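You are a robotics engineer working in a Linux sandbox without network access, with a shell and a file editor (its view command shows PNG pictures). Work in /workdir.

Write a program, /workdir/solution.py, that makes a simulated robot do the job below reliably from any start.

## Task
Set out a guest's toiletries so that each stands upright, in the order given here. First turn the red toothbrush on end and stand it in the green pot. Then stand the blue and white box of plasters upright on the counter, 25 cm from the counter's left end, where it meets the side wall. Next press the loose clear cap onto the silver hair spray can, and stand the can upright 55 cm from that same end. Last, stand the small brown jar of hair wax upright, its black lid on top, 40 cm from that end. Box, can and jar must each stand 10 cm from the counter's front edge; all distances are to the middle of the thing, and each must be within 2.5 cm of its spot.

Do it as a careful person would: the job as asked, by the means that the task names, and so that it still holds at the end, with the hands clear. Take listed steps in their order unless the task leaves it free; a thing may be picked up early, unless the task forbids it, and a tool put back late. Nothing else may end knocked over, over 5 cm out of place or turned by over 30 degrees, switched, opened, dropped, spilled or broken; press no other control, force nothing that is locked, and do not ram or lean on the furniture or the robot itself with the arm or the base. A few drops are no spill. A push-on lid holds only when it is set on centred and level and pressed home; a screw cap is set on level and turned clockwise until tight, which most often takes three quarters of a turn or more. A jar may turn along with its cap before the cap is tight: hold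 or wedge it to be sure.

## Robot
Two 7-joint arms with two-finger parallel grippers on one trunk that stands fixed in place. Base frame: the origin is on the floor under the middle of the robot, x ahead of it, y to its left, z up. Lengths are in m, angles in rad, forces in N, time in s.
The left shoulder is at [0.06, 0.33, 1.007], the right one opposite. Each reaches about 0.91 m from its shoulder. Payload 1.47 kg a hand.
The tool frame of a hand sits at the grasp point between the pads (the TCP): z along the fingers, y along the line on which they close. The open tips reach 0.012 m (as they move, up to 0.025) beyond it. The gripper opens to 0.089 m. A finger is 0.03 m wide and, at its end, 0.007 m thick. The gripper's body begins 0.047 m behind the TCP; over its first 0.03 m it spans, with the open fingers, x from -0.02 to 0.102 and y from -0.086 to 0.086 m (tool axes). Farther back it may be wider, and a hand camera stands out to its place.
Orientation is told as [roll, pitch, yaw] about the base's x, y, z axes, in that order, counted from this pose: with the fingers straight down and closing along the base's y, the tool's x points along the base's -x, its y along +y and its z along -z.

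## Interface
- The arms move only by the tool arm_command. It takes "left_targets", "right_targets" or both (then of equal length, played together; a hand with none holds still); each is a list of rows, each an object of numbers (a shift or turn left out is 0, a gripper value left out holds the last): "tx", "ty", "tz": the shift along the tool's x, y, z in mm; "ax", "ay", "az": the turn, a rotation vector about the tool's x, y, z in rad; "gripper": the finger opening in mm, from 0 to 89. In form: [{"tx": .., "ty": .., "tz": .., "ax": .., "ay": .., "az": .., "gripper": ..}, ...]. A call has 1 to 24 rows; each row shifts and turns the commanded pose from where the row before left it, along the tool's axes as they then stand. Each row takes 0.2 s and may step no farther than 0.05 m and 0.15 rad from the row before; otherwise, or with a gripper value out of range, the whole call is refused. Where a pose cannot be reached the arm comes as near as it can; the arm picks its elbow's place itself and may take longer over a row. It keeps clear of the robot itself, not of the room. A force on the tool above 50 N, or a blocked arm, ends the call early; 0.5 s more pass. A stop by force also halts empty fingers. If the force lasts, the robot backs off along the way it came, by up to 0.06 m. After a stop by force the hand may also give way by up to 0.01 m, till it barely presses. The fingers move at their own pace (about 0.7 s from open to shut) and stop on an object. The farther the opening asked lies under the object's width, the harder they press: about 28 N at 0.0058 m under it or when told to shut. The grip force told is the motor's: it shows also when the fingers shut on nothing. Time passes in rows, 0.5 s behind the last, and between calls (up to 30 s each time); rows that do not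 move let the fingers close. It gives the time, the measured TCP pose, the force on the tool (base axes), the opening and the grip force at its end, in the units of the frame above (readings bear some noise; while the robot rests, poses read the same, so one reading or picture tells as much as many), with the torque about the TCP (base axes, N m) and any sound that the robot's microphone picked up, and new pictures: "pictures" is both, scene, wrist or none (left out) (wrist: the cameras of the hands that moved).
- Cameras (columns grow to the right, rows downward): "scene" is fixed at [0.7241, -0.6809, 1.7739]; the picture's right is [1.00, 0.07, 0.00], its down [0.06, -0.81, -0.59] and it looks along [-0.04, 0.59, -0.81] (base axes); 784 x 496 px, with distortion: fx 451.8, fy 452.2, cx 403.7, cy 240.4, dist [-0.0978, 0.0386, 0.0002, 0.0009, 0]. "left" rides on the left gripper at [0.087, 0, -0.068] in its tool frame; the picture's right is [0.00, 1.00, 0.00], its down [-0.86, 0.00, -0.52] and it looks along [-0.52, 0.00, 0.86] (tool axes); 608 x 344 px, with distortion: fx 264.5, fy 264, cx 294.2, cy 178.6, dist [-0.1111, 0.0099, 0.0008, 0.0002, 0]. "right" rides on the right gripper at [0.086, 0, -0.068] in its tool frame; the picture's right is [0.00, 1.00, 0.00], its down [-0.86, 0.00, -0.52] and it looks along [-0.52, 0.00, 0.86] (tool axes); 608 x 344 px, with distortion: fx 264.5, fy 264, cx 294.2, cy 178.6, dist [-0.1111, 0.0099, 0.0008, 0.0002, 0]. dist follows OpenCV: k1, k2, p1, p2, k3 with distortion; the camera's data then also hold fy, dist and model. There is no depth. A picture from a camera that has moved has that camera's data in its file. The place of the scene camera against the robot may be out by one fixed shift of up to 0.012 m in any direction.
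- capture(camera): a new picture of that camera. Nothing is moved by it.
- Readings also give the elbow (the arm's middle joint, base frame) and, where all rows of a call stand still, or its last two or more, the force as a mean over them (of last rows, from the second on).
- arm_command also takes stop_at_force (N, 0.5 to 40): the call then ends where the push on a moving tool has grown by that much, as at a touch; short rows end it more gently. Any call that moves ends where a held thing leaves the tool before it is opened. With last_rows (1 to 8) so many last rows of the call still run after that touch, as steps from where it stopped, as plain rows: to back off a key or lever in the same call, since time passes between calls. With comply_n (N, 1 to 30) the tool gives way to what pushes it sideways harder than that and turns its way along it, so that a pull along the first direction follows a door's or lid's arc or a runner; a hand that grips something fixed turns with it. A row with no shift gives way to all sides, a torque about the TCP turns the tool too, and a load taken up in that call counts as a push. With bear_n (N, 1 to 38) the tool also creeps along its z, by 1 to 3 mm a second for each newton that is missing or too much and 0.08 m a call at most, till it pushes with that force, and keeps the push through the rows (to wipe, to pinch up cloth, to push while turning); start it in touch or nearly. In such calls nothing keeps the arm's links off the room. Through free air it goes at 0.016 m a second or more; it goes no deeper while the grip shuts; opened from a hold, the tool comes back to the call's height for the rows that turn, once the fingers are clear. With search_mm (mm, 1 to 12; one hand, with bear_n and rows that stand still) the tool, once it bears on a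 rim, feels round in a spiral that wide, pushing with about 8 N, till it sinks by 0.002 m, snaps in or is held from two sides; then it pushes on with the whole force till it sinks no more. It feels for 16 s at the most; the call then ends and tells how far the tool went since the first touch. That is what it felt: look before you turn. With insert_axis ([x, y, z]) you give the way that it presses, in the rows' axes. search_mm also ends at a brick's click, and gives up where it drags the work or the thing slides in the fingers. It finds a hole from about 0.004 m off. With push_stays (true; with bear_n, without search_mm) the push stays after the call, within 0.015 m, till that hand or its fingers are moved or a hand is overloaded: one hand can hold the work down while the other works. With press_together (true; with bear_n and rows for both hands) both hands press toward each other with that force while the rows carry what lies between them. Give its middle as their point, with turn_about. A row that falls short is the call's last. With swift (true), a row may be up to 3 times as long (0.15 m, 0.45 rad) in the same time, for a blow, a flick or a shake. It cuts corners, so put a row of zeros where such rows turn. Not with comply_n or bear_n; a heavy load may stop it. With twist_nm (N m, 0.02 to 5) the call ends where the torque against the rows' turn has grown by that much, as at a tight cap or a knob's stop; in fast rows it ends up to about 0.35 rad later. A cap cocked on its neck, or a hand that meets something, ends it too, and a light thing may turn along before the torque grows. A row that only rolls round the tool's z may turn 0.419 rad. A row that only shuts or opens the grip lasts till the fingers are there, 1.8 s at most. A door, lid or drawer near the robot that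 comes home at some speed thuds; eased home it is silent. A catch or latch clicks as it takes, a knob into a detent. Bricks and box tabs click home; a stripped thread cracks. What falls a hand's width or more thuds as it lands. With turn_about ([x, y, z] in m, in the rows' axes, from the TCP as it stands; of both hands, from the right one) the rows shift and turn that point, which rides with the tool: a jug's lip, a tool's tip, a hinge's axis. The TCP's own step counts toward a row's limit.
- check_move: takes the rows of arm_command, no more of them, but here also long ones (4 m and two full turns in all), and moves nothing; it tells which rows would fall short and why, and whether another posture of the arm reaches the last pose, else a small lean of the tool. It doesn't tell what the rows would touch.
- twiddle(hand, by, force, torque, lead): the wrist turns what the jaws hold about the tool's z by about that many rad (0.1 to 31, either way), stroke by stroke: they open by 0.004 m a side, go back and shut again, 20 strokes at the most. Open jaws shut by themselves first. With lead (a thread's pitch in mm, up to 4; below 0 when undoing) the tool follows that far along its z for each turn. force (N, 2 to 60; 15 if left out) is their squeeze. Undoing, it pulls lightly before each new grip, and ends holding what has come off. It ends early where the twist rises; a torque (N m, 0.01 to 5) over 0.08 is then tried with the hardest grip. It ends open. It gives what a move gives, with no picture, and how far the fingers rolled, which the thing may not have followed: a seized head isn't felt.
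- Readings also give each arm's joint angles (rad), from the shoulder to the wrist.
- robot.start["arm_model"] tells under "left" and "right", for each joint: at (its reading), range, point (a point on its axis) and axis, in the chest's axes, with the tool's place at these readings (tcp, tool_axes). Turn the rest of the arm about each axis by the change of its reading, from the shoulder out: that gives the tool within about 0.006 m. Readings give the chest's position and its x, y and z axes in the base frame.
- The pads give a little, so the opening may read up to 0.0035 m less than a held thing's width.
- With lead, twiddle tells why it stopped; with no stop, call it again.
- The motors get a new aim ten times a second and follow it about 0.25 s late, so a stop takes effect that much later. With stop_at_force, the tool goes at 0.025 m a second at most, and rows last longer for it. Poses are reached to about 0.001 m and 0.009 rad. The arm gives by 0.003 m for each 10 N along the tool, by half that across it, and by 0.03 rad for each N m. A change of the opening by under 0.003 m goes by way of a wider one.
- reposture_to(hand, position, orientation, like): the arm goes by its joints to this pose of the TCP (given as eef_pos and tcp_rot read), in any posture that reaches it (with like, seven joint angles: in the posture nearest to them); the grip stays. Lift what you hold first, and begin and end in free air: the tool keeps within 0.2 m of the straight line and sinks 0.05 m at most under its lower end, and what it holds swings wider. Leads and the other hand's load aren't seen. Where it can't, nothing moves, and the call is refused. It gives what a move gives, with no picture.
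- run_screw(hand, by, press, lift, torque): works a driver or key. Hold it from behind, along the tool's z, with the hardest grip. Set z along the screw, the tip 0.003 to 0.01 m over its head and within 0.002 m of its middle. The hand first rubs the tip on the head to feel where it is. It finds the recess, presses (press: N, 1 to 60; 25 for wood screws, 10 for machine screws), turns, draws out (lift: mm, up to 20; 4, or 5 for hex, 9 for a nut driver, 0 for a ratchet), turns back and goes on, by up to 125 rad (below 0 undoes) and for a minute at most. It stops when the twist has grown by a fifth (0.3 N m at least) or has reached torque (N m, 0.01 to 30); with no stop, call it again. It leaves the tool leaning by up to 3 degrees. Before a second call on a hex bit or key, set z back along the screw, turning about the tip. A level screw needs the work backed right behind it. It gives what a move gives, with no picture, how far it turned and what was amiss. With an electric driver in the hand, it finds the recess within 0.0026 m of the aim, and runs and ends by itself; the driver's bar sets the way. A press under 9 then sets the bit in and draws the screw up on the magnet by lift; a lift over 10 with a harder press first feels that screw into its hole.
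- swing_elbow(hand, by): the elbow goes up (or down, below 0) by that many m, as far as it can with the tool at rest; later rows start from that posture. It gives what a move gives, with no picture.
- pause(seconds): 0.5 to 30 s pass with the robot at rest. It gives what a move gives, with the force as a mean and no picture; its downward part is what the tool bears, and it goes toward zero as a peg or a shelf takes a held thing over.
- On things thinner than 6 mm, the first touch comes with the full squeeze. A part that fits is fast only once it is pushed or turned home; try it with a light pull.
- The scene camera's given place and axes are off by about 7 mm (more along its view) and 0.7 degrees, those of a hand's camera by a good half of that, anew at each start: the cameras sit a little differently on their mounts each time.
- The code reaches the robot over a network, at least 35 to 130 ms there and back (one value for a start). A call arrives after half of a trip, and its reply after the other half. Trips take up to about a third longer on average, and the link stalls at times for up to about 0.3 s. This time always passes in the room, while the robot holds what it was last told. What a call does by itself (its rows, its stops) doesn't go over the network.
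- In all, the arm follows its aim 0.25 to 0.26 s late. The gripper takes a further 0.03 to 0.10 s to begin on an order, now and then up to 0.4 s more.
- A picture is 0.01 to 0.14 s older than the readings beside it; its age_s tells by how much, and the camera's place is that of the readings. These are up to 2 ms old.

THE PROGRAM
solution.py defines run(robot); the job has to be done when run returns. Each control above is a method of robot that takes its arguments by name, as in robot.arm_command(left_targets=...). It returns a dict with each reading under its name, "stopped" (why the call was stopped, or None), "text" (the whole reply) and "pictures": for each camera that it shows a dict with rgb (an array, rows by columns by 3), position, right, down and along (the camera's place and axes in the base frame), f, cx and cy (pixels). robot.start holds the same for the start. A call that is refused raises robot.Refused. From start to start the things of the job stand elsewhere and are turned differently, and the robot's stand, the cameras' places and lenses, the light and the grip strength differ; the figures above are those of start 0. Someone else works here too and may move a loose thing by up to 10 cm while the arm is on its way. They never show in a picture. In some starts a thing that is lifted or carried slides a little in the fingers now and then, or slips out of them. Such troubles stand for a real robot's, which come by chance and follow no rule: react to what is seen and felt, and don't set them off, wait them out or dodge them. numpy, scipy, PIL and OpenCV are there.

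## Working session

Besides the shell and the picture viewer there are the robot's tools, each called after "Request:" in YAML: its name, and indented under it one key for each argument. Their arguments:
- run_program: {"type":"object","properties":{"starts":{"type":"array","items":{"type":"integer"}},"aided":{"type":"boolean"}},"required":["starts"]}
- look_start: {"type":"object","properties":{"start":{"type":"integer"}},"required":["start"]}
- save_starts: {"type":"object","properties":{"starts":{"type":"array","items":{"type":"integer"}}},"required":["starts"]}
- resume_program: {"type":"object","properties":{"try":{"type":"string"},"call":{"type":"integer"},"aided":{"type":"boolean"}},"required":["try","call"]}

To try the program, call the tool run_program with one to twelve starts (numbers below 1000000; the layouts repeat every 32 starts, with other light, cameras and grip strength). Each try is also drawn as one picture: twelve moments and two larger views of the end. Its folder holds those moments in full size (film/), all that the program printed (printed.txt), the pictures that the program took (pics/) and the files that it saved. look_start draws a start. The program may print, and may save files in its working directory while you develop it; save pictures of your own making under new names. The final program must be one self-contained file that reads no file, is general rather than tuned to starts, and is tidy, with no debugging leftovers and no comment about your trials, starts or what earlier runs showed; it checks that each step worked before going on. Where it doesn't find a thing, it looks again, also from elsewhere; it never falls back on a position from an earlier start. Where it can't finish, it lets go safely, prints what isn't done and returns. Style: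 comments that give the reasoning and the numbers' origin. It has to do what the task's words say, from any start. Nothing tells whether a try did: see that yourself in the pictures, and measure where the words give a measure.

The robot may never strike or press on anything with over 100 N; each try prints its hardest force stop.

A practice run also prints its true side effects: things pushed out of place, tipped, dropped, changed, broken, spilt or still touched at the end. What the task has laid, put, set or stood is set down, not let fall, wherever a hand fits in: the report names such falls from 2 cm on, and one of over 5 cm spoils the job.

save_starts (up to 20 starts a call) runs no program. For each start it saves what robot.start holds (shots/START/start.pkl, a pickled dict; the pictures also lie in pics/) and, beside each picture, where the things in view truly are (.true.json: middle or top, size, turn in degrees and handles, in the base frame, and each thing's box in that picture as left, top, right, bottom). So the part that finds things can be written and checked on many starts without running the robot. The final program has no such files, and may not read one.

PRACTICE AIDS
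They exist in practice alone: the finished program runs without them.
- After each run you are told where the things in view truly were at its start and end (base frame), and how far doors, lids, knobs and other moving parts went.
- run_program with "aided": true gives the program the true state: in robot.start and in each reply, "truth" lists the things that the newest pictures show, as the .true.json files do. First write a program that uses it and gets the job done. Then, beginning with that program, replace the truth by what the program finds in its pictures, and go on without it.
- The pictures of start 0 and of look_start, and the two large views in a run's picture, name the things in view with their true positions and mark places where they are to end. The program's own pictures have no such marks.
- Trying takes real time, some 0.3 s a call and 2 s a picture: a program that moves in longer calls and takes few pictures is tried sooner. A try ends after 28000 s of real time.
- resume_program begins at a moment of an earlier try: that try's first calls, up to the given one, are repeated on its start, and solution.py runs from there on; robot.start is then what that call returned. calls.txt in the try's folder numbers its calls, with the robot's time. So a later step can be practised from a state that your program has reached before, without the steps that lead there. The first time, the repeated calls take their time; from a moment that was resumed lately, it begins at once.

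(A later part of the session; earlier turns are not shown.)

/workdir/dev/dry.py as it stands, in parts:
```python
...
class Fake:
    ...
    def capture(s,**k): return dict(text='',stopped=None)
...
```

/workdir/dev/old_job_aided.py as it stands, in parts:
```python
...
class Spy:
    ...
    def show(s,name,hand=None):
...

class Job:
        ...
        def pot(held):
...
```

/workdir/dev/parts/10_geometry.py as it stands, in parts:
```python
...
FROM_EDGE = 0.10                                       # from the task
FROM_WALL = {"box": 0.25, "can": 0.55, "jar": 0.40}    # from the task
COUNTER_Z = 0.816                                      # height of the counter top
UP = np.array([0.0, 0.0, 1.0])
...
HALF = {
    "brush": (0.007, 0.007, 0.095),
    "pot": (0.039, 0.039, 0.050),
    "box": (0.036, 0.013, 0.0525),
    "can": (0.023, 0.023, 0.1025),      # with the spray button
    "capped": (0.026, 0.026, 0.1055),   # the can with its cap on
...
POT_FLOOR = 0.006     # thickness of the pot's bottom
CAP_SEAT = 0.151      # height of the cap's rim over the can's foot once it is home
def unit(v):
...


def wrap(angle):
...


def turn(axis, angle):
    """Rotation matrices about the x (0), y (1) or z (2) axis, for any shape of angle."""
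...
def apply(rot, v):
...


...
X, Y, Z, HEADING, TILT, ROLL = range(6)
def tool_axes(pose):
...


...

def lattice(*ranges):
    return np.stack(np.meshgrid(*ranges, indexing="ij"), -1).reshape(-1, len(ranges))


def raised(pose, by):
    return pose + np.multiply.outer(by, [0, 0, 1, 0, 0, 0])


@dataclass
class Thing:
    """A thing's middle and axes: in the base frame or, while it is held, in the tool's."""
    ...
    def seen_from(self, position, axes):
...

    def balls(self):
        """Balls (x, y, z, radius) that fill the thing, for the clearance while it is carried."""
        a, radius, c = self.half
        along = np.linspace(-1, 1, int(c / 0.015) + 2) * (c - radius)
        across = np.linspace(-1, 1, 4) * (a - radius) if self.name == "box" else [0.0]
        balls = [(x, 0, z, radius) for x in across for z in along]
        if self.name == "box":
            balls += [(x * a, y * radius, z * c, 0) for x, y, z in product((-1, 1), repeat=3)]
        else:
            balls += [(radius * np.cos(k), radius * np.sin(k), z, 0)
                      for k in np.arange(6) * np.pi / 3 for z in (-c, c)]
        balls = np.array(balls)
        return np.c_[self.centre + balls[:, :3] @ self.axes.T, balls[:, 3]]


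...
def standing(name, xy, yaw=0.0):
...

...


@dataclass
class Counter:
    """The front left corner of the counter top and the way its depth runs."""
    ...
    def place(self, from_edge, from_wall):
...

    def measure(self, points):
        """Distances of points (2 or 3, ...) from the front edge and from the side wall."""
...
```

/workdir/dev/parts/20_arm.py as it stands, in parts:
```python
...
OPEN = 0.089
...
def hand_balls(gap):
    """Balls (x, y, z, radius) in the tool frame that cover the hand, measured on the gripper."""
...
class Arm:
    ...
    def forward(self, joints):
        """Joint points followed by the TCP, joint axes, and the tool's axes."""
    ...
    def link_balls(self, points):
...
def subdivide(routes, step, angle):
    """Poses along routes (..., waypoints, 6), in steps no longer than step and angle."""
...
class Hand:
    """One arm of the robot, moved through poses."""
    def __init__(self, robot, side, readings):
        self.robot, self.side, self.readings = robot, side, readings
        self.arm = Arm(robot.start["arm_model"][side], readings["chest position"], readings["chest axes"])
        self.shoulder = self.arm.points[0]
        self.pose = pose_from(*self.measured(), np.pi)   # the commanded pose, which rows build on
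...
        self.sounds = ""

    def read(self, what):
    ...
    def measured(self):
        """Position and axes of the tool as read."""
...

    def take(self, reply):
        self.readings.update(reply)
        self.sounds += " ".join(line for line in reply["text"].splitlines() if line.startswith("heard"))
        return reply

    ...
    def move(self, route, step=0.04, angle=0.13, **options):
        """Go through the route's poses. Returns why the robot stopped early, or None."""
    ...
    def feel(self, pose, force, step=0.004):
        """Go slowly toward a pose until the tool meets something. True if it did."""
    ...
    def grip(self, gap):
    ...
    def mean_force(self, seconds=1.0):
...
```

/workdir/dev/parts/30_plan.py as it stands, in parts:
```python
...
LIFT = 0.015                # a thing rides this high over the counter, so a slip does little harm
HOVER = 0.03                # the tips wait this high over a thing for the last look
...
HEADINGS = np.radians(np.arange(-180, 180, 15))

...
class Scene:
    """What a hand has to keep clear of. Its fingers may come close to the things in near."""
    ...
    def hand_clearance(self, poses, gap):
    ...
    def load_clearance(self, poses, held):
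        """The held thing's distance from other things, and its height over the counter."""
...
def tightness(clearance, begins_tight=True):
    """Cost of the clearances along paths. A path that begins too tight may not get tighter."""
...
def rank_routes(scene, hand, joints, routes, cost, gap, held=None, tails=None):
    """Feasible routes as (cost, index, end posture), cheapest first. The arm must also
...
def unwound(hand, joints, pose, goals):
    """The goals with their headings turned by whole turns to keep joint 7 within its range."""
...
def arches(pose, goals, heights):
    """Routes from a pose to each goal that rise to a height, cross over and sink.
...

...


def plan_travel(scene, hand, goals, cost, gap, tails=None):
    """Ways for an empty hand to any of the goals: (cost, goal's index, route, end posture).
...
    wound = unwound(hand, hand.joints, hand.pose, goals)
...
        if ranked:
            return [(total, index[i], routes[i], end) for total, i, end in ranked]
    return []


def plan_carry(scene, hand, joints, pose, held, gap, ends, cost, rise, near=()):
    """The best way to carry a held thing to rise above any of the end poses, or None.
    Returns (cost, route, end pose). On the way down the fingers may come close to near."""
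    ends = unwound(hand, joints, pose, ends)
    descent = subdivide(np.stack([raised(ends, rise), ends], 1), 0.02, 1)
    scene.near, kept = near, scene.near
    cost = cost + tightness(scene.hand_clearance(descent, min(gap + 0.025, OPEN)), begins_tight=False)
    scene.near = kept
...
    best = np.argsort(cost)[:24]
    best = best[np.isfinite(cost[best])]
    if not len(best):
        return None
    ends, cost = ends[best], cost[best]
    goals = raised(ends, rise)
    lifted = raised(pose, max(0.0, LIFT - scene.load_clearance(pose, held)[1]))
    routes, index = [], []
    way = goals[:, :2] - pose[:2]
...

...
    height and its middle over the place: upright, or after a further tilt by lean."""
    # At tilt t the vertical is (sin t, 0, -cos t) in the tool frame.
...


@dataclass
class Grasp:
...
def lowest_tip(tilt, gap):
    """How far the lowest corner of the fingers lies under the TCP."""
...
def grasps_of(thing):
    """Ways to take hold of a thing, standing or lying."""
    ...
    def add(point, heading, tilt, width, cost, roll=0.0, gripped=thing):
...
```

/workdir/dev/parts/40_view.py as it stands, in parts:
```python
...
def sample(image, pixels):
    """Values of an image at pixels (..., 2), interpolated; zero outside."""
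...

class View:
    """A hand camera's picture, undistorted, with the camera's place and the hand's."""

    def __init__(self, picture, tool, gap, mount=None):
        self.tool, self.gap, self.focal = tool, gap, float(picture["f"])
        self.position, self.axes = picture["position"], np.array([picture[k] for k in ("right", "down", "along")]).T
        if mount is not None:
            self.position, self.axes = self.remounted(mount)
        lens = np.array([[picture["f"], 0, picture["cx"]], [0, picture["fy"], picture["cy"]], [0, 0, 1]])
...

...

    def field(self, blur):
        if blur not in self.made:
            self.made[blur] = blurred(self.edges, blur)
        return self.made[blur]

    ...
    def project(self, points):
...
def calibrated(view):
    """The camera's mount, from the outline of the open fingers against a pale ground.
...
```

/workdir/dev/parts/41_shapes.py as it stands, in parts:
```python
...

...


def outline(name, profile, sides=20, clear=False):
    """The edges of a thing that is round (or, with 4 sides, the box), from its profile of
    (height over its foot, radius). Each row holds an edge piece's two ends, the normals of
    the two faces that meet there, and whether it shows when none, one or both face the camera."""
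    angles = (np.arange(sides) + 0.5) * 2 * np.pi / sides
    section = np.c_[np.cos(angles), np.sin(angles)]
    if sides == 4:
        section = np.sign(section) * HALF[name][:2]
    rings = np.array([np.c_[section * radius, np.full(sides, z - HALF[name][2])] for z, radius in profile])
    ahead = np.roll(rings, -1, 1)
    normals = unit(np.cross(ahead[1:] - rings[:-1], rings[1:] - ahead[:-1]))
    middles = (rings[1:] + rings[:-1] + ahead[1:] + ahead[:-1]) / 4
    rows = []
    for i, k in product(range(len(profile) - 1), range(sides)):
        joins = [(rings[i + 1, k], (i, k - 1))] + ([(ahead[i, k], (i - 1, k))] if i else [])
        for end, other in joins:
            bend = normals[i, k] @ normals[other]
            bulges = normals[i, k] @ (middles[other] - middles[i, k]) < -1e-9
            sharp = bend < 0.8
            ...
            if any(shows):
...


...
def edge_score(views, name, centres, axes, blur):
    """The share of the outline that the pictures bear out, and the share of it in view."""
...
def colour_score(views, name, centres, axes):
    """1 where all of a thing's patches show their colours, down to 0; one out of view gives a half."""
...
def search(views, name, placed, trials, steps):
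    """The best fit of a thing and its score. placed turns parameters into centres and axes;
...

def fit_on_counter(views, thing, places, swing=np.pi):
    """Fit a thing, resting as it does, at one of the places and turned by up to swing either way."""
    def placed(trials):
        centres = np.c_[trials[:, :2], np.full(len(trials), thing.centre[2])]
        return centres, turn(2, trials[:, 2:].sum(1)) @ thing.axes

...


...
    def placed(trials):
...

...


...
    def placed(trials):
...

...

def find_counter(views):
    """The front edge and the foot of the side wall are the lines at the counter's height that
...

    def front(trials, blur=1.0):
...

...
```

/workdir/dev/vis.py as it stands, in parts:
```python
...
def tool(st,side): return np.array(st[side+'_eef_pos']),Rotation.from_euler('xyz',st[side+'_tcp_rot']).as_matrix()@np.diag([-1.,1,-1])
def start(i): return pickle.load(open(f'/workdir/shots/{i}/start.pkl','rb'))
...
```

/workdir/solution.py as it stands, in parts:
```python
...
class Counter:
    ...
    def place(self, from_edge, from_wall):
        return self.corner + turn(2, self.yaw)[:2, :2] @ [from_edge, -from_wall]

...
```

```bash
cd /workdir/dev; mv parts/50_job_aided.py old_job_aided.py; python3 - <<'E'
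s=open('parts/41_shapes.py').read()
s=s.replace("\nGRID = 0.009\n","")
s=s.replace('''def outline(name''','''GRID = 0.009        # spacing of the places tried: about five pixels from a hand's height
SWING = 0.22        # spacing of the turns tried


def outline(name''',1)
a=s.index("def fit_on_counter"); b=s.index("def find_counter")
s=s[:a]+'''def fit_on_counter(views, thing, places, swing=np.pi):
    """Fit a thing, resting as it does, at one of the places and turned by up to swing either way."""
    def placed(trials):
        centres = np.c_[trials[:, :2], np.full(len(trials), thing.centre[2])]
        return centres, turn(2, trials[:, 2:].sum(1)) @ thing.axes

    if abs(thing.up[2]) > 0.9:
        if thing.name != "box":
            return search(views, thing.name, placed, places, [GRID, GRID])
        swing = min(swing, np.pi / 2)     # half a turn leaves its outline as it was
    yaws = np.arange(-round(swing / SWING), round(swing / SWING) + 1) * SWING
    trials = np.c_[np.repeat(places, len(yaws), 0), np.tile(yaws, len(places))]
    return search(views, thing.name, placed, trials, [GRID, GRID, SWING])


def fit_in_hand(views, held, tool):
    """Fit a held thing, which can only slide along the pads and turn about the closing line.
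    Returns it in the tool frame, with its score and the score it gets if it has not slid."""
    def placed(trials):
        spin = turn(1, trials[:, 2])
        centres = apply(spin, held.centre) + trials[:, [0, 0, 1]] * [1, 0, 1]
        return tool[0] + centres @ tool[1].T, tool[1] @ spin @ held.axes

    slides = np.arange(-4, 5) * 0.006
    thing, score = search(views, held.name, placed, lattice(slides, slides, np.arange(-6, 7) * 0.1), [0.006, 0.006, 0.1])
    unmoved = placed(lattice(*np.outer([0.0006, 0.0006, 0.01], [-1, 0, 1])))
    before = edge_score(views, held.name, *unmoved, 0.6)[0] * colour_score(views, held.name, *unmoved)
    return thing.seen_from(*tool), score, before.max()


def fit_in_pot(views, pot):
    """Fit the brush in the pot, by where its foot stands and where it passes the rim."""
    def placed(trials):
        up = unit(np.c_[trials[:, 2:] - trials[:, :2], np.full(len(trials), 2 * HALF["pot"][2] - POT_FLOOR)])
        across = unit(np.cross(up, [1.0, 0, 0]))
        feet = np.c_[pot.centre[:2] + trials[:, :2], np.full(len(trials), COUNTER_Z + POT_FLOOR)]
        return feet + HALF["brush"][2] * up, np.stack([across, np.cross(up, across), up], -1)

    trials = lattice(*[np.arange(-2, 3) * 0.013] * 2, *[np.arange(-5, 6) * 0.0065] * 2)
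    inside = np.maximum(np.hypot(*trials[:, :2].T), np.hypot(*trials[:, 2:].T)) < 0.034
    return search(views, "brush", placed, trials[inside], [0.013, 0.013, 0.0065, 0.0065])


def exposure(view, thing, others):
    """The share of a thing that is in the picture and not behind others."""
    points = thing.balls()[:, :3]
    rays = points.T[..., None] + (view.position - points).T[..., None] * np.linspace(0.04, 1, 25)
    free = np.ones(len(points), bool)
    for other in others:
        free &= other.distance(rays).min(-1) > 0
    return np.mean(free * sample(view.shown, view.project(points)))


'''+s[b:]
open('parts/41_shapes.py','w').write(s)

s=open('parts/40_view.py').read()
s=s.replace('''    def field(self, blur):''','''    def hide(self, centres, radii):
        """Leave out what these balls cover."""
        depths = (centres - self.position) @ self.axes[:, 2]
        for pixel, radius, depth in zip(self.project(centres), radii, depths):
            if depth > 0.05:
                cv2.circle(self.shown, tuple(pixel.astype(int).tolist()), int(radius / depth * self.focal), 0, -1)

    def field(self, blur):''')
open('parts/40_view.py','w').write(s)

s=open('parts/10_geometry.py').read()
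s=s.replace('''@dataclass
class Counter:''','''def resting(name, axes):
    """A thing that rests on the counter with these axes, as yet at no place in particular."""
    thing = Thing(name, np.zeros(3), axes)
    return replace(thing, centre=(COUNTER_Z + thing.depth()) * UP)


@dataclass
class Counter:''')
s=s.replace('''        return self.corner + turn(2, self.yaw)[:2, :2] @ [from_edge, -from_wall]''','''        return self.corner + apply(turn(2, self.yaw)[:2, :2], np.stack([from_edge, -from_wall], -1))''')
s=s.replace('''def raised(pose, by):''','''def lattice(*ranges):
    return np.stack(np.meshgrid(*ranges, indexing="ij"), -1).reshape(-1, len(ranges))


def raised(pose, by):''')
open('parts/10_geometry.py','w').write(s)
s=open('parts/40_view.py').read()
a=s.index("def lattice"); b=s.index("class View"); s=s[:a]+s[b:]
open('parts/40_view.py','w').write(s)

s=open('parts/20_arm.py').read()
s=s.replace('''        self.held = None
''','''        self.held = None        # the thing between the fingers, in the tool frame
        self.mount = None       # the camera's place, once it is calibrated
''')
s=s.replace('''    def take(self, reply):''','''    def balls(self):
        """Centres and radii of balls that cover the arm and the hand as they stand."""
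        position, axes = self.measured()
        links, radii = self.arm.link_balls(self.arm.forward(self.joints[None])[0][0])
        hand = hand_balls(self.gap)
        return np.vstack([links, position + hand[:, :3] @ axes.T]), np.r_[radii, hand[:, 3]]

    def take(self, reply):''')
open('parts/20_arm.py','w').write(s)

s=open('parts/30_plan.py').read()
a=s.index("def plan_travel"); b=s.index("def plan_carry")
s=s[:a]+'''def detours(pose, goals, count=800):
    """Routes by way of two scattered poses, for an arm that cannot rise straight from where it is."""
    scatter = np.random.default_rng(0)
    index = scatter.integers(len(goals), size=count)
    first, second = scatter.uniform(-1, 1, (2, count, 6)) * [0.09, 0.09, 0.06, 0.5, 0.5, 0]
    first = raised(pose + first * scatter.uniform(0.3, 1, (count, 1)), 0.04)
    second += first + scatter.uniform(0.2, 0.8, (count, 1)) * (goals[index] - first)
    cross = goals[index]
    second[:, Z], cross[:, Z] = np.maximum([second[:, Z], cross[:, Z]], OVER_ALL)
    return np.stack([np.tile(pose, (count, 1)), first, second, cross, goals[index]], 1), index


def plan_travel(scene, hand, goals, cost, gap, tails=None):
    """Ways for an empty hand to any of the goals: (cost, goal's index, route, end posture).
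    It goes over everything if it can, since things may be moved while it is on its way."""
    wound = unwound(hand, hand.joints, hand.pose, goals)
    for routes, index in (arches(hand.pose, wound, [OVER_ALL, OVER_ALL + 0.06]),
                          arches(hand.pose, wound, [COUNTER_Z, COUNTER_Z + 0.16]),
                          detours(hand.pose, wound)):
        ends = None if tails is None else (tails + (wound - goals)[:, None])[index]
        ranked = rank_routes(scene, hand, hand.joints, routes, cost[index], gap, tails=ends)
        if ranked:
            return [(total, index[i], routes[i], end) for total, i, end in ranked]
    return []


'''+s[b:]
s=s.replace('''HEADINGS = ''','''OVER_ALL = COUNTER_Z + 0.26  # with the TCP this high, the tips clear the capped can
HEADINGS = ''')
s=s.replace('''    scene.near = kept
''','''    scene.near = kept
    cost += tightness(scene.load_clearance(raised(ends, rise)[:, None], held)[0], begins_tight=False)
''')
a=s.index("def holding_poses"); b=s.index("@dataclass\nclass Grasp")
s=s[:a]+'''def holding_poses(held, places, floor=COUNTER_Z, lean=0.0):
    """Poses, for each place and heading, that hold a thing with its lowest point at the floor's
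    height and its middle over the place: upright, or leaning toward the hand by that angle."""
    # At tilt t the vertical is (sin t, 0, -cos t) in the tool frame.
    poses = np.zeros((len(HEADINGS), 6))
    poses[:, HEADING] = HEADINGS
    poses[:, TILT] = wrap(np.arctan2(held.up[0], -held.up[2]) + lean)
    axes = tool_axes(poses)
    poses[:, :3] = (floor + held.moved(0, axes[0]).depth()) * UP - axes @ held.centre
    return (poses + np.pad(np.atleast_2d(places), ((0, 0), (0, 4)))[:, None]).reshape(-1, 6)


'''+s[b:]
s=s.replace("upright, or leaning toward the hand by that angle","upright, or after a further tilt by lean")
open('parts/30_plan.py','w').write(s)
E
cat > parts/50_world.py <<'E'
# ---------------------------------------------------------------------------
# What is where: kept up to date from the hands' cameras
# ---------------------------------------------------------------------------

# Scores of a fit. A thing in plain view gets 0.25 to 0.5; a false fit seldom gets over 0.2.
SURE, LIKELY, GONE = 0.27, 0.19, 0.10
MOVED_BY = 0.12     # someone may move a thing by 10 cm


class Trouble(Exception):
    """Something did not go as planned; the step is begun anew from what is seen now."""


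class Stuck(Exception):
    """The job cannot be finished."""


class World:
    def __init__(self, robot):
        self.robot = robot
        readings = dict(robot.start)
        self.hands = [Hand(robot, side, readings) for side in ("left", "right")]
        self.counter = None
        self.things = {}        # all that rests on the counter, and the brush in the pot
        self.range = {}         # from how far each was measured
        self.missing = set()    # not where they were last seen
        self.fell = {}          # where things left the fingers, as long as they may lie any way up
        self.potted = False     # the brush is in the pot

    def other(self, hand):
        return self.hands[1 - self.hands.index(hand)]

    def scene(self, hand, without=(), near=()):
        things = [thing for name, thing in self.things.items() if name not in without]
        return Scene(self.counter, things, self.other(hand), near)

    def view(self, hand, picture=None):
        picture = picture or self.robot.capture(camera=hand.side)["pictures"][hand.side]
        if hand.mount is None and hand.gap > OPEN - 0.002:
            mount, score = calibrated(View(picture, hand.measured(), hand.gap))
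            hand.mount = mount if score > 0.3 else None     # the whole outline gets about 0.5
        view = View(picture, hand.measured(), hand.gap, hand.mount)
        view.hide(*self.other(hand).balls())
        return view

    def travel(self, hand, goals, cost):
        """Take an empty hand to one of the goals. False if it has no way to any."""
        ways = plan_travel(self.scene(hand), hand, goals, cost, hand.gap)
        return bool(ways) and hand.move(ways[0][2][1:]) is None

    def overhead(self, hand, y, from_edge=0.14):
        """Bring a hand's camera straight over the counter, about there, 0.45 m up."""
        shifts = lattice([0, -0.05, -0.1], [0, -0.06, 0.06], [0, 0.05], [0, -0.4, 0.4], [0], [0])
        goals = shifts + [self.counter.corner[0] + from_edge - 0.04, y, COUNTER_Z + 0.345, 0, 0.5, 0]
        return self.travel(hand, goals, np.abs(shifts) @ [20, 20, 20, 2, 0, 0])

    def stand_by(self, hand):
        """Take a hand out of the other's way, to where it watches the other's half of the counter."""
        left = hand.side == "left"
        target = self.counter.place(0.13, 0.8 if left else 0.42)
        places = lattice([0.36, 0.3, 0.24], [0.28, 0.22] if left else [-0.42, -0.48], [1.2, 1.26])
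        if np.linalg.norm(places - hand.pose[:3], axis=1).min() < 0.01:
            return
        # The camera looks back past the fingers by 0.54 rad and rides 0.087 m out, 0.05 m up.
        away = places[:, :2] - target
        tilts = 0.54 - np.arctan2(np.hypot(*away.T) + 0.087, places[:, Z] + 0.05 - COUNTER_Z)
        goals = np.c_[places, np.arctan2(away[:, 1], away[:, 0]), tilts, 0 * tilts]
        self.travel(hand, goals, 5 * np.linalg.norm(places - places[0], axis=1))

    def free_places(self, name, places):
        """Those of the places that are on the counter and not within another thing."""
        from_edge, from_wall = self.counter.measure(places.T)
        free = (from_edge > 0) & (from_wall > 0.01)
        for other in self.things.values():
            if other.name not in (name, "brush") and other.name not in self.missing:
                free &= other.distance(np.c_[places, np.full(len(places), COUNTER_Z + 0.02)].T) > 0.003
        return places[free]

    def note(self, thing, distance):
        """Take over a measured place, unless a closer look has told the same more exactly."""
        name, old = thing.name, self.things.get(thing.name)
        self.missing.discard(name)
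        moved = old is None or np.linalg.norm(thing.centre - old.centre) > 0.004 + 0.015 * distance
        if moved or distance < 1.1 * self.range.get(name, np.inf):
            self.things[name], self.range[name] = thing, distance
            if name == "pot" and self.potted:
                self.things["brush"] = self.things["brush"].moved(thing.centre - old.centre, np.eye(3))

    def track(self, view, expected=None):
        """Check each thing that the view should show; the expected one it has to show."""
        loads = [hand.held.moved(*hand.measured()) for hand in self.hands if hand.held]
        for name, thing in list(self.things.items()):
            distance = np.linalg.norm(thing.centre - view.position)
            others = [other for other in [*self.things.values(), *loads] if other is not thing and other.name != "cap"]
            in_view = distance < 0.75 and exposure(view, thing, others) > 0.75
            if name == "brush" and self.potted or not (in_view or name == expected):
                continue
            fit, score = fit_on_counter([view], thing, thing.centre[None, :2], 0)
            if score < SURE or name == expected:
                reach = np.arange(-round(MOVED_BY / GRID), round(MOVED_BY / GRID) + 1) * GRID
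                places = self.free_places(name, thing.centre[:2] + lattice(reach, reach))
                rival, better = fit_on_counter([view], thing, places)
                if better > max(LIKELY + 0.03, score + 0.07):
                    fit, score = rival, better
            if score > LIKELY:
                self.note(fit, distance)
            elif name == expected or score < GONE and distance < 0.5:
                self.missing.add(name)

    def look(self, hand, expected=None):
        """Look with both cameras, the working hand's last. Returns the views."""
        views = [self.view(self.other(hand)), self.view(hand)]
        self.track(views[0])
        self.track(views[1], expected)
        return views

    def search_counter(self, views, name):
        """The best fit of a thing anywhere on the counter's front part, in the ways it may rest."""
        lying = resting(name, turn(1, np.pi / 2))
        ways = [(lying if name == "brush" else resting(name, np.eye(3)), 1.0)]
        places = self.counter.place(*lattice(np.arange(0, 0.42, GRID), np.arange(0.01, 1.2, GRID)).T)
        if name in self.fell and name != "brush":
            # The outlines of these are much alike, so the likelier ones get the benefit of a doubt.
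            ways += [(lying, 0.9)]
            ways += [(resting(name, turn(0, np.pi / 2)), 0.9)] if name == "box" else []
            ways += [(resting(name, turn(1, np.pi)), 0.75)] if name == "jar" else []
        fits = [(*fit_on_counter(views, thing, self.free_places(name, places)), weight) for thing, weight in ways]
        return max(fits, key=lambda fit: fit[1] * fit[2])[:2]

    def find(self, views, names):
        """Search the views for these things. Returns whether none is missing any more."""
        for name in names:
            thing, score = self.search_counter(views, name)
            self.missing.add(name)
            if score > LIKELY:
                self.range.pop(name, None)
                self.note(thing, min(np.linalg.norm(thing.centre - view.position) for view in views))
        return not self.missing

    def find_missing(self):
        """Look from one place after another, nearest first, until nothing is missing."""
        known = [self.things[name].centre[1] for name in self.missing if name in self.things]
        middle = np.mean(known) if known else 0.0
        views = []
        for aside, from_edge in ((0.1, 0.14), (-0.1, 0.14), (0, 0.26), (0, 0.04), (0.3, 0.2), (-0.3, 0.2)):
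            y = min(middle + aside, self.counter.corner[1] - 0.2)
            hand = self.hands[0 if y > -0.12 else 1]
            if abs(self.other(hand).pose[Y] - y) < 0.35:
                self.stand_by(self.other(hand))
            if self.overhead(hand, y, from_edge):
                views.append(self.view(hand))
                if len(views) > 1 and self.find(views[-2:], sorted(self.missing)):
                    return
        raise Stuck("cannot find the " + " and the ".join(sorted(self.missing)))

    def survey(self):
        """Find the counter and the things, from where the hands start and from three more places."""
        views = [self.view(hand, self.robot.start["pictures"][hand.side]) for hand in self.hands]
        self.counter, _ = find_counter(views)
        left, right = self.hands
        for hand, y in ((right, -0.34), (left, 0.04), (left, 0.26)):
            if self.overhead(hand, y):
                views.append(self.view(hand))
        self.counter, score = find_counter(views)
        if score < GONE:
            raise Stuck("cannot find the counter's front edge and the side wall")
        self.find(views, ["pot", "jar", "box", "can", "cap", "brush"])
E
cat > parts/60_job.py <<'E'
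# ---------------------------------------------------------------------------
# The job
# ---------------------------------------------------------------------------

ATTEMPTS = 10       # for each step
ON_SPOT = 0.018     # of the task's 0.025, the rest is left for the cameras' error
TOUCH = 2.5         # well over the force reading's noise of 0.5
PRESS = 16          # the cap snaps on at 10 to 13; from about 17 on, the pads slide on it


@dataclass
class Goal:
    """Where a held thing is to go. poses(held) gives the hand's end poses and their costs."""
    poses: object
    rise: float = LIFT      # the way ends this far above, and the rest is felt for
    into: tuple = ()        # the thing that it goes into or onto


class Job:
    def __init__(self, robot):
        self.world = World(robot)
        self.things = self.world.things

    # --- Goals -------------------------------------------------------------

    def spot(self, name):
        return self.world.counter.place(FROM_EDGE, FROM_WALL[name])

    def onto_spot(self, name):
        """The task's spot or, if something stands close by, a place as near to it as may be."""
        shifts = np.vstack([[0, 0], 0.013 * turn(2, np.arange(8) * np.pi / 4)[:, :2, 0]])

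        def poses(held):
            ends = holding_poses(held, self.spot(name) + shifts)
            cost = np.repeat(300 * np.hypot(*shifts.T), len(HEADINGS))
            # The box looks best with its face to the front.
            return ends, cost + (name == "box") * 0.5 * np.abs(np.cos(ends[:, HEADING] - self.world.counter.yaw))
        return Goal(poses)

    def aside(self, name, lay=False):
        """Somewhere close by with room all round, off the task's spots."""
        places = self.world.counter.place(*lattice(np.arange(0.08, 0.24, 0.03), np.arange(0.12, 0.95, 0.03)).T)
        taken = [thing.centre[:2] for other, thing in self.things.items() if other != name]
        taken += [self.spot(other) for other in FROM_WALL]
        room = np.linalg.norm(places[:, None] - taken, axis=2).min(1)
        holder = self.holder(name)
        now = holder.pose[:2] if holder else self.things[name].centre[:2]
        cost = 5 * np.linalg.norm(places - now, axis=1) + 60 * np.clip(0.11 - room, 0, None)
        best = np.argsort(cost)[:8]

        def poses(held):
            leans = (-np.pi / 2, np.pi / 2) if lay or name == "brush" else (0,)
            ends = np.vstack([holding_poses(held, places[best], lean=lean) for lean in leans])
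            return ends, np.tile(np.repeat(cost[best], len(HEADINGS)), len(leans)) + np.abs(ends[:, TILT])
        return Goal(poses)

    def into_pot(self):
        """Let go upright, the brush would fall against the rim and its foot skid across the pot.
        So it is set in leaning by 0.17 rad, which brings it within 6 mm of the rim."""
        def poses(held):
            ends = []
            for lean in (-0.17, 0.17):
                leaning = holding_poses(held, self.things["pot"].centre[:2], COUNTER_Z + POT_FLOOR, lean)
                # Its foot stands 5 mm off the pot's middle, and its own middle 16 mm farther out.
                leaning[:, :2] += 0.021 * unit((tool_axes(leaning) @ held.up)[:, :2])
                ends.append(leaning)
            ends = np.vstack(ends)
            return ends, np.abs(ends[:, TILT])
        return Goal(poses, 2 * HALF["pot"][2] + 0.015, ("pot",))

    def onto_can(self):
        def poses(held):
            ends = holding_poses(held, self.things["can"].centre[:2], COUNTER_Z + CAP_SEAT)
            return ends, np.zeros(len(ends))
        return Goal(poses, 2 * HALF["can"][2] - CAP_SEAT + 0.015, ("can",))

    # --- Taking hold -------------------------------------------------------

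    def holder(self, name):
        return next((hand for hand in self.world.hands if hand.held and hand.held.name == name), None)

    def plan_pick(self, hand, name, goal):
        """The best grasp from which the thing can go on to its goal, and the route to above it."""
        thing, world = self.things[name], self.world
        grasps = grasps_of(thing)
        gap = grasps[0].opening
        poses = np.array([grasp.pose for grasp in grasps])
        top = thing.centre[2] + thing.depth()
        rise = np.maximum(0.05, top + HOVER + lowest_tip(poses[:, TILT], gap) - poses[:, Z])
        descent = subdivide(np.stack([raised(poses, rise), poses], 1), 0.02, 1)
        cost = tightness(world.scene(hand, near=(name,)).hand_clearance(descent, gap), begins_tight=False)
        cost += [grasp.cost for grasp in grasps]
        best, tried = (np.inf, None, None), set()
        for total, i, route, joints in plan_travel(world.scene(hand), hand, raised(poses, rise), cost, gap, poses[:, None]):
            kind = tuple(np.round(poses[i, HEADING:] * [1, 20, 20]))     # like grasps fare alike
            if kind in tried:
                continue
            tried.add(kind)
            grasp = replace(grasps[i], pose=raised(route[-1], -rise[i]))
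            carry = plan_carry(world.scene(hand, without=(name,)), hand, joints, grasp.pose, grasp.held,
                               grasp.width, *goal.poses(grasp.held), goal.rise, goal.into)
            if carry and total + carry[0] < best[0]:
                best = total + carry[0], grasp, route
            if len(tried) >= (4 if best[1] else 24):
                break
        return best[1:]

    def expect(self, thing, within):
        """Raise unless a thing was seen where it was, and that close."""
        if thing.name in self.world.missing:
            raise Trouble(f"the {thing.name} is not where it was")
        now = self.things[thing.name]
        if np.linalg.norm(now.centre - thing.centre) > within or np.trace(now.axes.T @ thing.axes) < 2.9:
            raise Trouble(f"the {thing.name} has moved")
        return now

    def pick(self, name, goal):
        world, thing = self.world, self.things[name]
        # The hand on whose side the thing and its goal lie gets the first try.
        end = goal.poses(grasps_of(thing)[0].held)[0][:, Y].mean()
        for hand in world.hands[::1 if thing.centre[1] + end > -0.1 else -1]:
            world.stand_by(world.other(hand))
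            grasp, route = self.plan_pick(hand, name, goal)
            if grasp:
                break
        else:
            raise Stuck(f"neither hand can take the {name} and bring it to its place")

        hand.grip(grasp.opening)
        known = dict(self.things)
        if route[-2, Z] > route[-1, Z] + 0.04:
            self.go(hand, route[1:-1])
            world.look(hand)
            for other in known.values():
                self.expect(other, 0.02)
            route = route[-2:]
        self.go(hand, route[1:])
        world.look(hand, name)
        for other in known.values():
            self.expect(other, 0.02)

        # The grasp follows what the close look tells.
        now = self.things[name]
        swing = now.axes @ thing.axes.T
        pose = grasp.pose.copy()
        pose[:3] = now.centre + swing @ (pose[:3] - thing.centre)
        pose[HEADING] += np.arctan2(swing[1, 0], swing[0, 0])
        hover = raised(pose, hand.pose[Z] - pose[Z])
        self.go(hand, [hover])
        try:
            self.close_on(hand, now, pose, grasp)
        except Trouble:
            hand.grip(grasp.opening)
            hand.move([hover], 0.02)
            raise
        return hand

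    def close_on(self, hand, thing, pose, grasp):
        if hand.feel(raised(pose, 0.003), 4, 0.01):
            self.world.missing.add(thing.name)
            raise Trouble(f"the hand met something on its way down to the {thing.name}")
        self.world.track(self.world.view(hand))
        self.expect(thing, 0.008)
        if thing.name == "brush":
            # Its neck is so low that the tips have to feel for the counter and stay just off it.
            hand.feel(raised(pose, -0.008), 2, 0.002)
            hand.move([raised(hand.pose, 0.0007)])
        else:
            hand.move([pose])
        hand.grip(0)
        # The pads give by up to 3.5 mm.
        if not max(grasp.width - 0.007, 0.003) < hand.gap < grasp.width + 0.008:
            self.world.missing.add(thing.name)
            raise Trouble(f"the fingers missed the {thing.name}")
        held = grasp.held.moved(pose[:3], tool_axes(pose)).seen_from(*hand.measured())
        held.centre[1] = grasp.held.centre[1]       # the fingers centre it
        hand.held, hand.width = held, hand.gap
        del self.things[thing.name]

    # --- Carrying and setting down -----------------------------------------

    def go(self, hand, route, *steps):
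        stopped = hand.move(route, *steps)
        self.check_hold(hand)
        if stopped:
            raise Trouble(f"the {hand.side} arm was stopped: {stopped}")

    def check_hold(self, hand):
        """Raise if the held thing is gone: the robot tells so, or the fingers have closed up."""
        if hand.held and (hand.lost_hold or hand.gap < 0.6 * hand.width):
            name = hand.held.name
            self.let_go(hand)
            self.world.missing.add(name)
            raise Trouble(f"the {name} slipped out of the fingers")

    def carry(self, hand, goal):
        """Bring the held thing over its goal, allowing for slides in the fingers and for things
        that were moved meanwhile. Returns the end pose, which then lies straight below."""
        world = self.world
        for _ in range(5):
            plan = plan_carry(world.scene(hand), hand, hand.joints, hand.pose, hand.held, hand.width,
                              *goal.poses(hand.held), goal.rise, goal.into)
            if plan is None:
                raise Trouble(f"no way to carry the {hand.held.name}")
            _, route, end = plan
            chosen = np.argmin(np.abs(wrap(goal.poses(hand.held)[0] - end)).sum(1))
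            known = dict(self.things)
            self.go(hand, route[1:2], 0.015)
            self.go(hand, route[2:], 0.025, 0.1)
            views = world.look(hand, *goal.into)
            if world.missing.intersection(goal.into):
                raise Trouble(f"the {goal.into[0]} is not where it was")
            held, score, before = fit_in_hand(views[1:], hand.held, hand.measured())
            if score > max(GONE, 1.25 * before + 0.02):
                hand.held = held
            change = wrap(goal.poses(hand.held)[0][chosen] - end)
            shifted = max((np.linalg.norm(self.things[name].centre - known[name].centre) for name in known), default=0)
            if np.linalg.norm(change[:3]) < 0.008 and abs(change[TILT]) < 0.06 and shifted < 0.015:
                self.go(hand, [raised(end + change, goal.rise)], 0.003, 0.03)
                return end + change
        raise Trouble(f"the {hand.held.name} does not come to rest over its place")

    def let_go(self, hand):
        """Open the fingers and draw back. The thing is taken to be where it was held."""
        thing = hand.held.moved(*hand.measured())
        hand.grip(hand.width + 0.025)
        hand.held = None
        self.things[thing.name] = thing
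        self.world.range.pop(thing.name, None)
        self.world.fell[thing.name] = thing.centre
        return thing

    def set_down(self, hand, end, goal):
        """Lower the held thing until it rests, let go, and withdraw."""
        touched = hand.feel(raised(end, -0.02), TOUCH)
        self.check_hold(hand)
        if not touched or hand.pose[Z] > end[Z] + 0.03:
            hand.move([raised(end, goal.rise)], 0.015)
            raise Trouble(f"the {hand.held.name} did not come down on its place")
        thing = self.let_go(hand)
        # From a thing that stands far above the fingers, they draw back before they rise.
        tall = thing.centre[2] + thing.depth() > hand.pose[Z] + 0.04
        away = -0.07 * tool_axes(hand.pose)[:, 2] if tall else 0.06 * UP
        self.go(hand, [hand.pose + np.r_[away, 0, 0, 0]], 0.02)
        return thing

    def put(self, name, goal):
        """Move a thing to a goal on the counter, and see that it rests there."""
        hand = self.holder(name) or self.pick(name, goal)
        thing = self.set_down(hand, self.carry(hand, goal), goal)
        self.things[name] = settled(thing)
        self.world.look(hand, name)
        if name not in self.world.missing:
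            del self.world.fell[name]

    # --- The steps ---------------------------------------------------------

    def pot_brush(self):
        goal = self.into_pot()
        hand = self.holder("brush") or self.pick("brush", goal)
        self.set_down(hand, self.carry(hand, goal), goal)
        self.world.missing.add("brush")

    def stand(self, name, spot):
        for other in [name for name in ("can", "capped", "cap", "jar", "box") if name in self.things]:
            there = standing(name, self.spot(spot)).distance(self.things[other].balls()[:, :3].T)
            if other != name and not self.holder(name) and (there - self.things[other].balls()[:, 3]).min() < -0.004:
                self.put(other, self.aside(other))
        if name in self.things and self.things[name].up[2] < -0.7:
            self.put(name, self.aside(name, lay=True))      # no hand turns it over in one go
        else:
            self.put(name, self.onto_spot(spot))

    def cap_can(self):
        for name in ("can", "cap"):
            if name in self.things and not self.things[name].upright:
                return self.put(name, self.aside(name))
        goal = self.onto_can()
        hand = self.holder("cap") or self.pick("cap", goal)
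        end = self.carry(hand, goal)
        unladen = hand.mean_force()[2]
        hand.sounds = ""
        hand.feel(raised(end, -0.012), 3)
        self.check_hold(hand)
        hand.feel(raised(hand.pose, -0.014), PRESS, 0.001)
        self.check_hold(hand)
        # The snap tells that the cap is home, and the can's weight of 1.8 N that it holds.
        capped = standing("capped", hand.held.moved(*hand.measured()).centre).seen_from(*hand.measured())
        self.go(hand, [raised(hand.pose, LIFT)], 0.005)
        if unladen - hand.mean_force()[2] < 0.9:
            self.go(hand, [raised(end, goal.rise)], 0.01)
            raise Trouble("the cap does not hold on the can")
        hand.held = capped
        del self.things["can"]

    def stands(self, name, spot):
        thing = self.things.get(name)
        return (thing is not None and thing.upright and name not in self.world.missing
                and np.linalg.norm(thing.centre[:2] - self.spot(spot)) < ON_SPOT)

    def steps_left(self):
        capped = "capped" in self.things or self.holder("capped")
        steps = [("stand the toothbrush in the pot", self.world.potted, self.pot_brush),
                 ("stand the box on its spot", self.stands("box", "box"), lambda: self.stand("box", "box")),
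                 ("press the cap onto the can", capped, self.cap_can),
                 ("stand the can on its spot", self.stands("capped", "can"), lambda: self.stand("capped", "can")),
                 ("stand the jar on its spot", self.stands("jar", "jar"), lambda: self.stand("jar", "jar"))]
        return [(what, action) for what, done, action in steps if not done]

    def empty_hands(self):
        """Put down whatever is held: close by if there is a way, else straight below."""
        for hand in self.world.hands:
            try:
                if hand.held:
                    self.put(hand.held.name, self.aside(hand.held.name))
            except Trouble:
                if hand.held:
                    hand.feel(raised(hand.pose, COUNTER_Z - hand.pose[Z]), TOUCH)
                    self.world.missing.add(self.let_go(hand).name)
                    hand.move([raised(hand.pose, 0.06)], 0.02)

    def last_look(self):
        """With both hands clear above the counter, check everything once more."""
        for hand, y in zip(self.world.hands[::-1], (-0.34, self.spot("jar")[1])):
            self.world.overhead(hand, y)
            self.world.track(self.world.view(hand))

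    def run(self):
        world, attempts = self.world, Counter_()
        world.survey()
        while True:
            if world.missing:
                self.empty_hands()
                world.find_missing()
            if not self.steps_left():
                self.last_look()
                if not self.steps_left() and not world.missing:
                    return
                continue
            what, action = self.steps_left()[0]
            attempts[what] += 1
            if attempts[what] > ATTEMPTS:
                raise Stuck(f"too many attempts to {what}")
            try:
                action()
            except Trouble as trouble:
                print(f"Again: {trouble}.")
E
```

```text
(no output)
```

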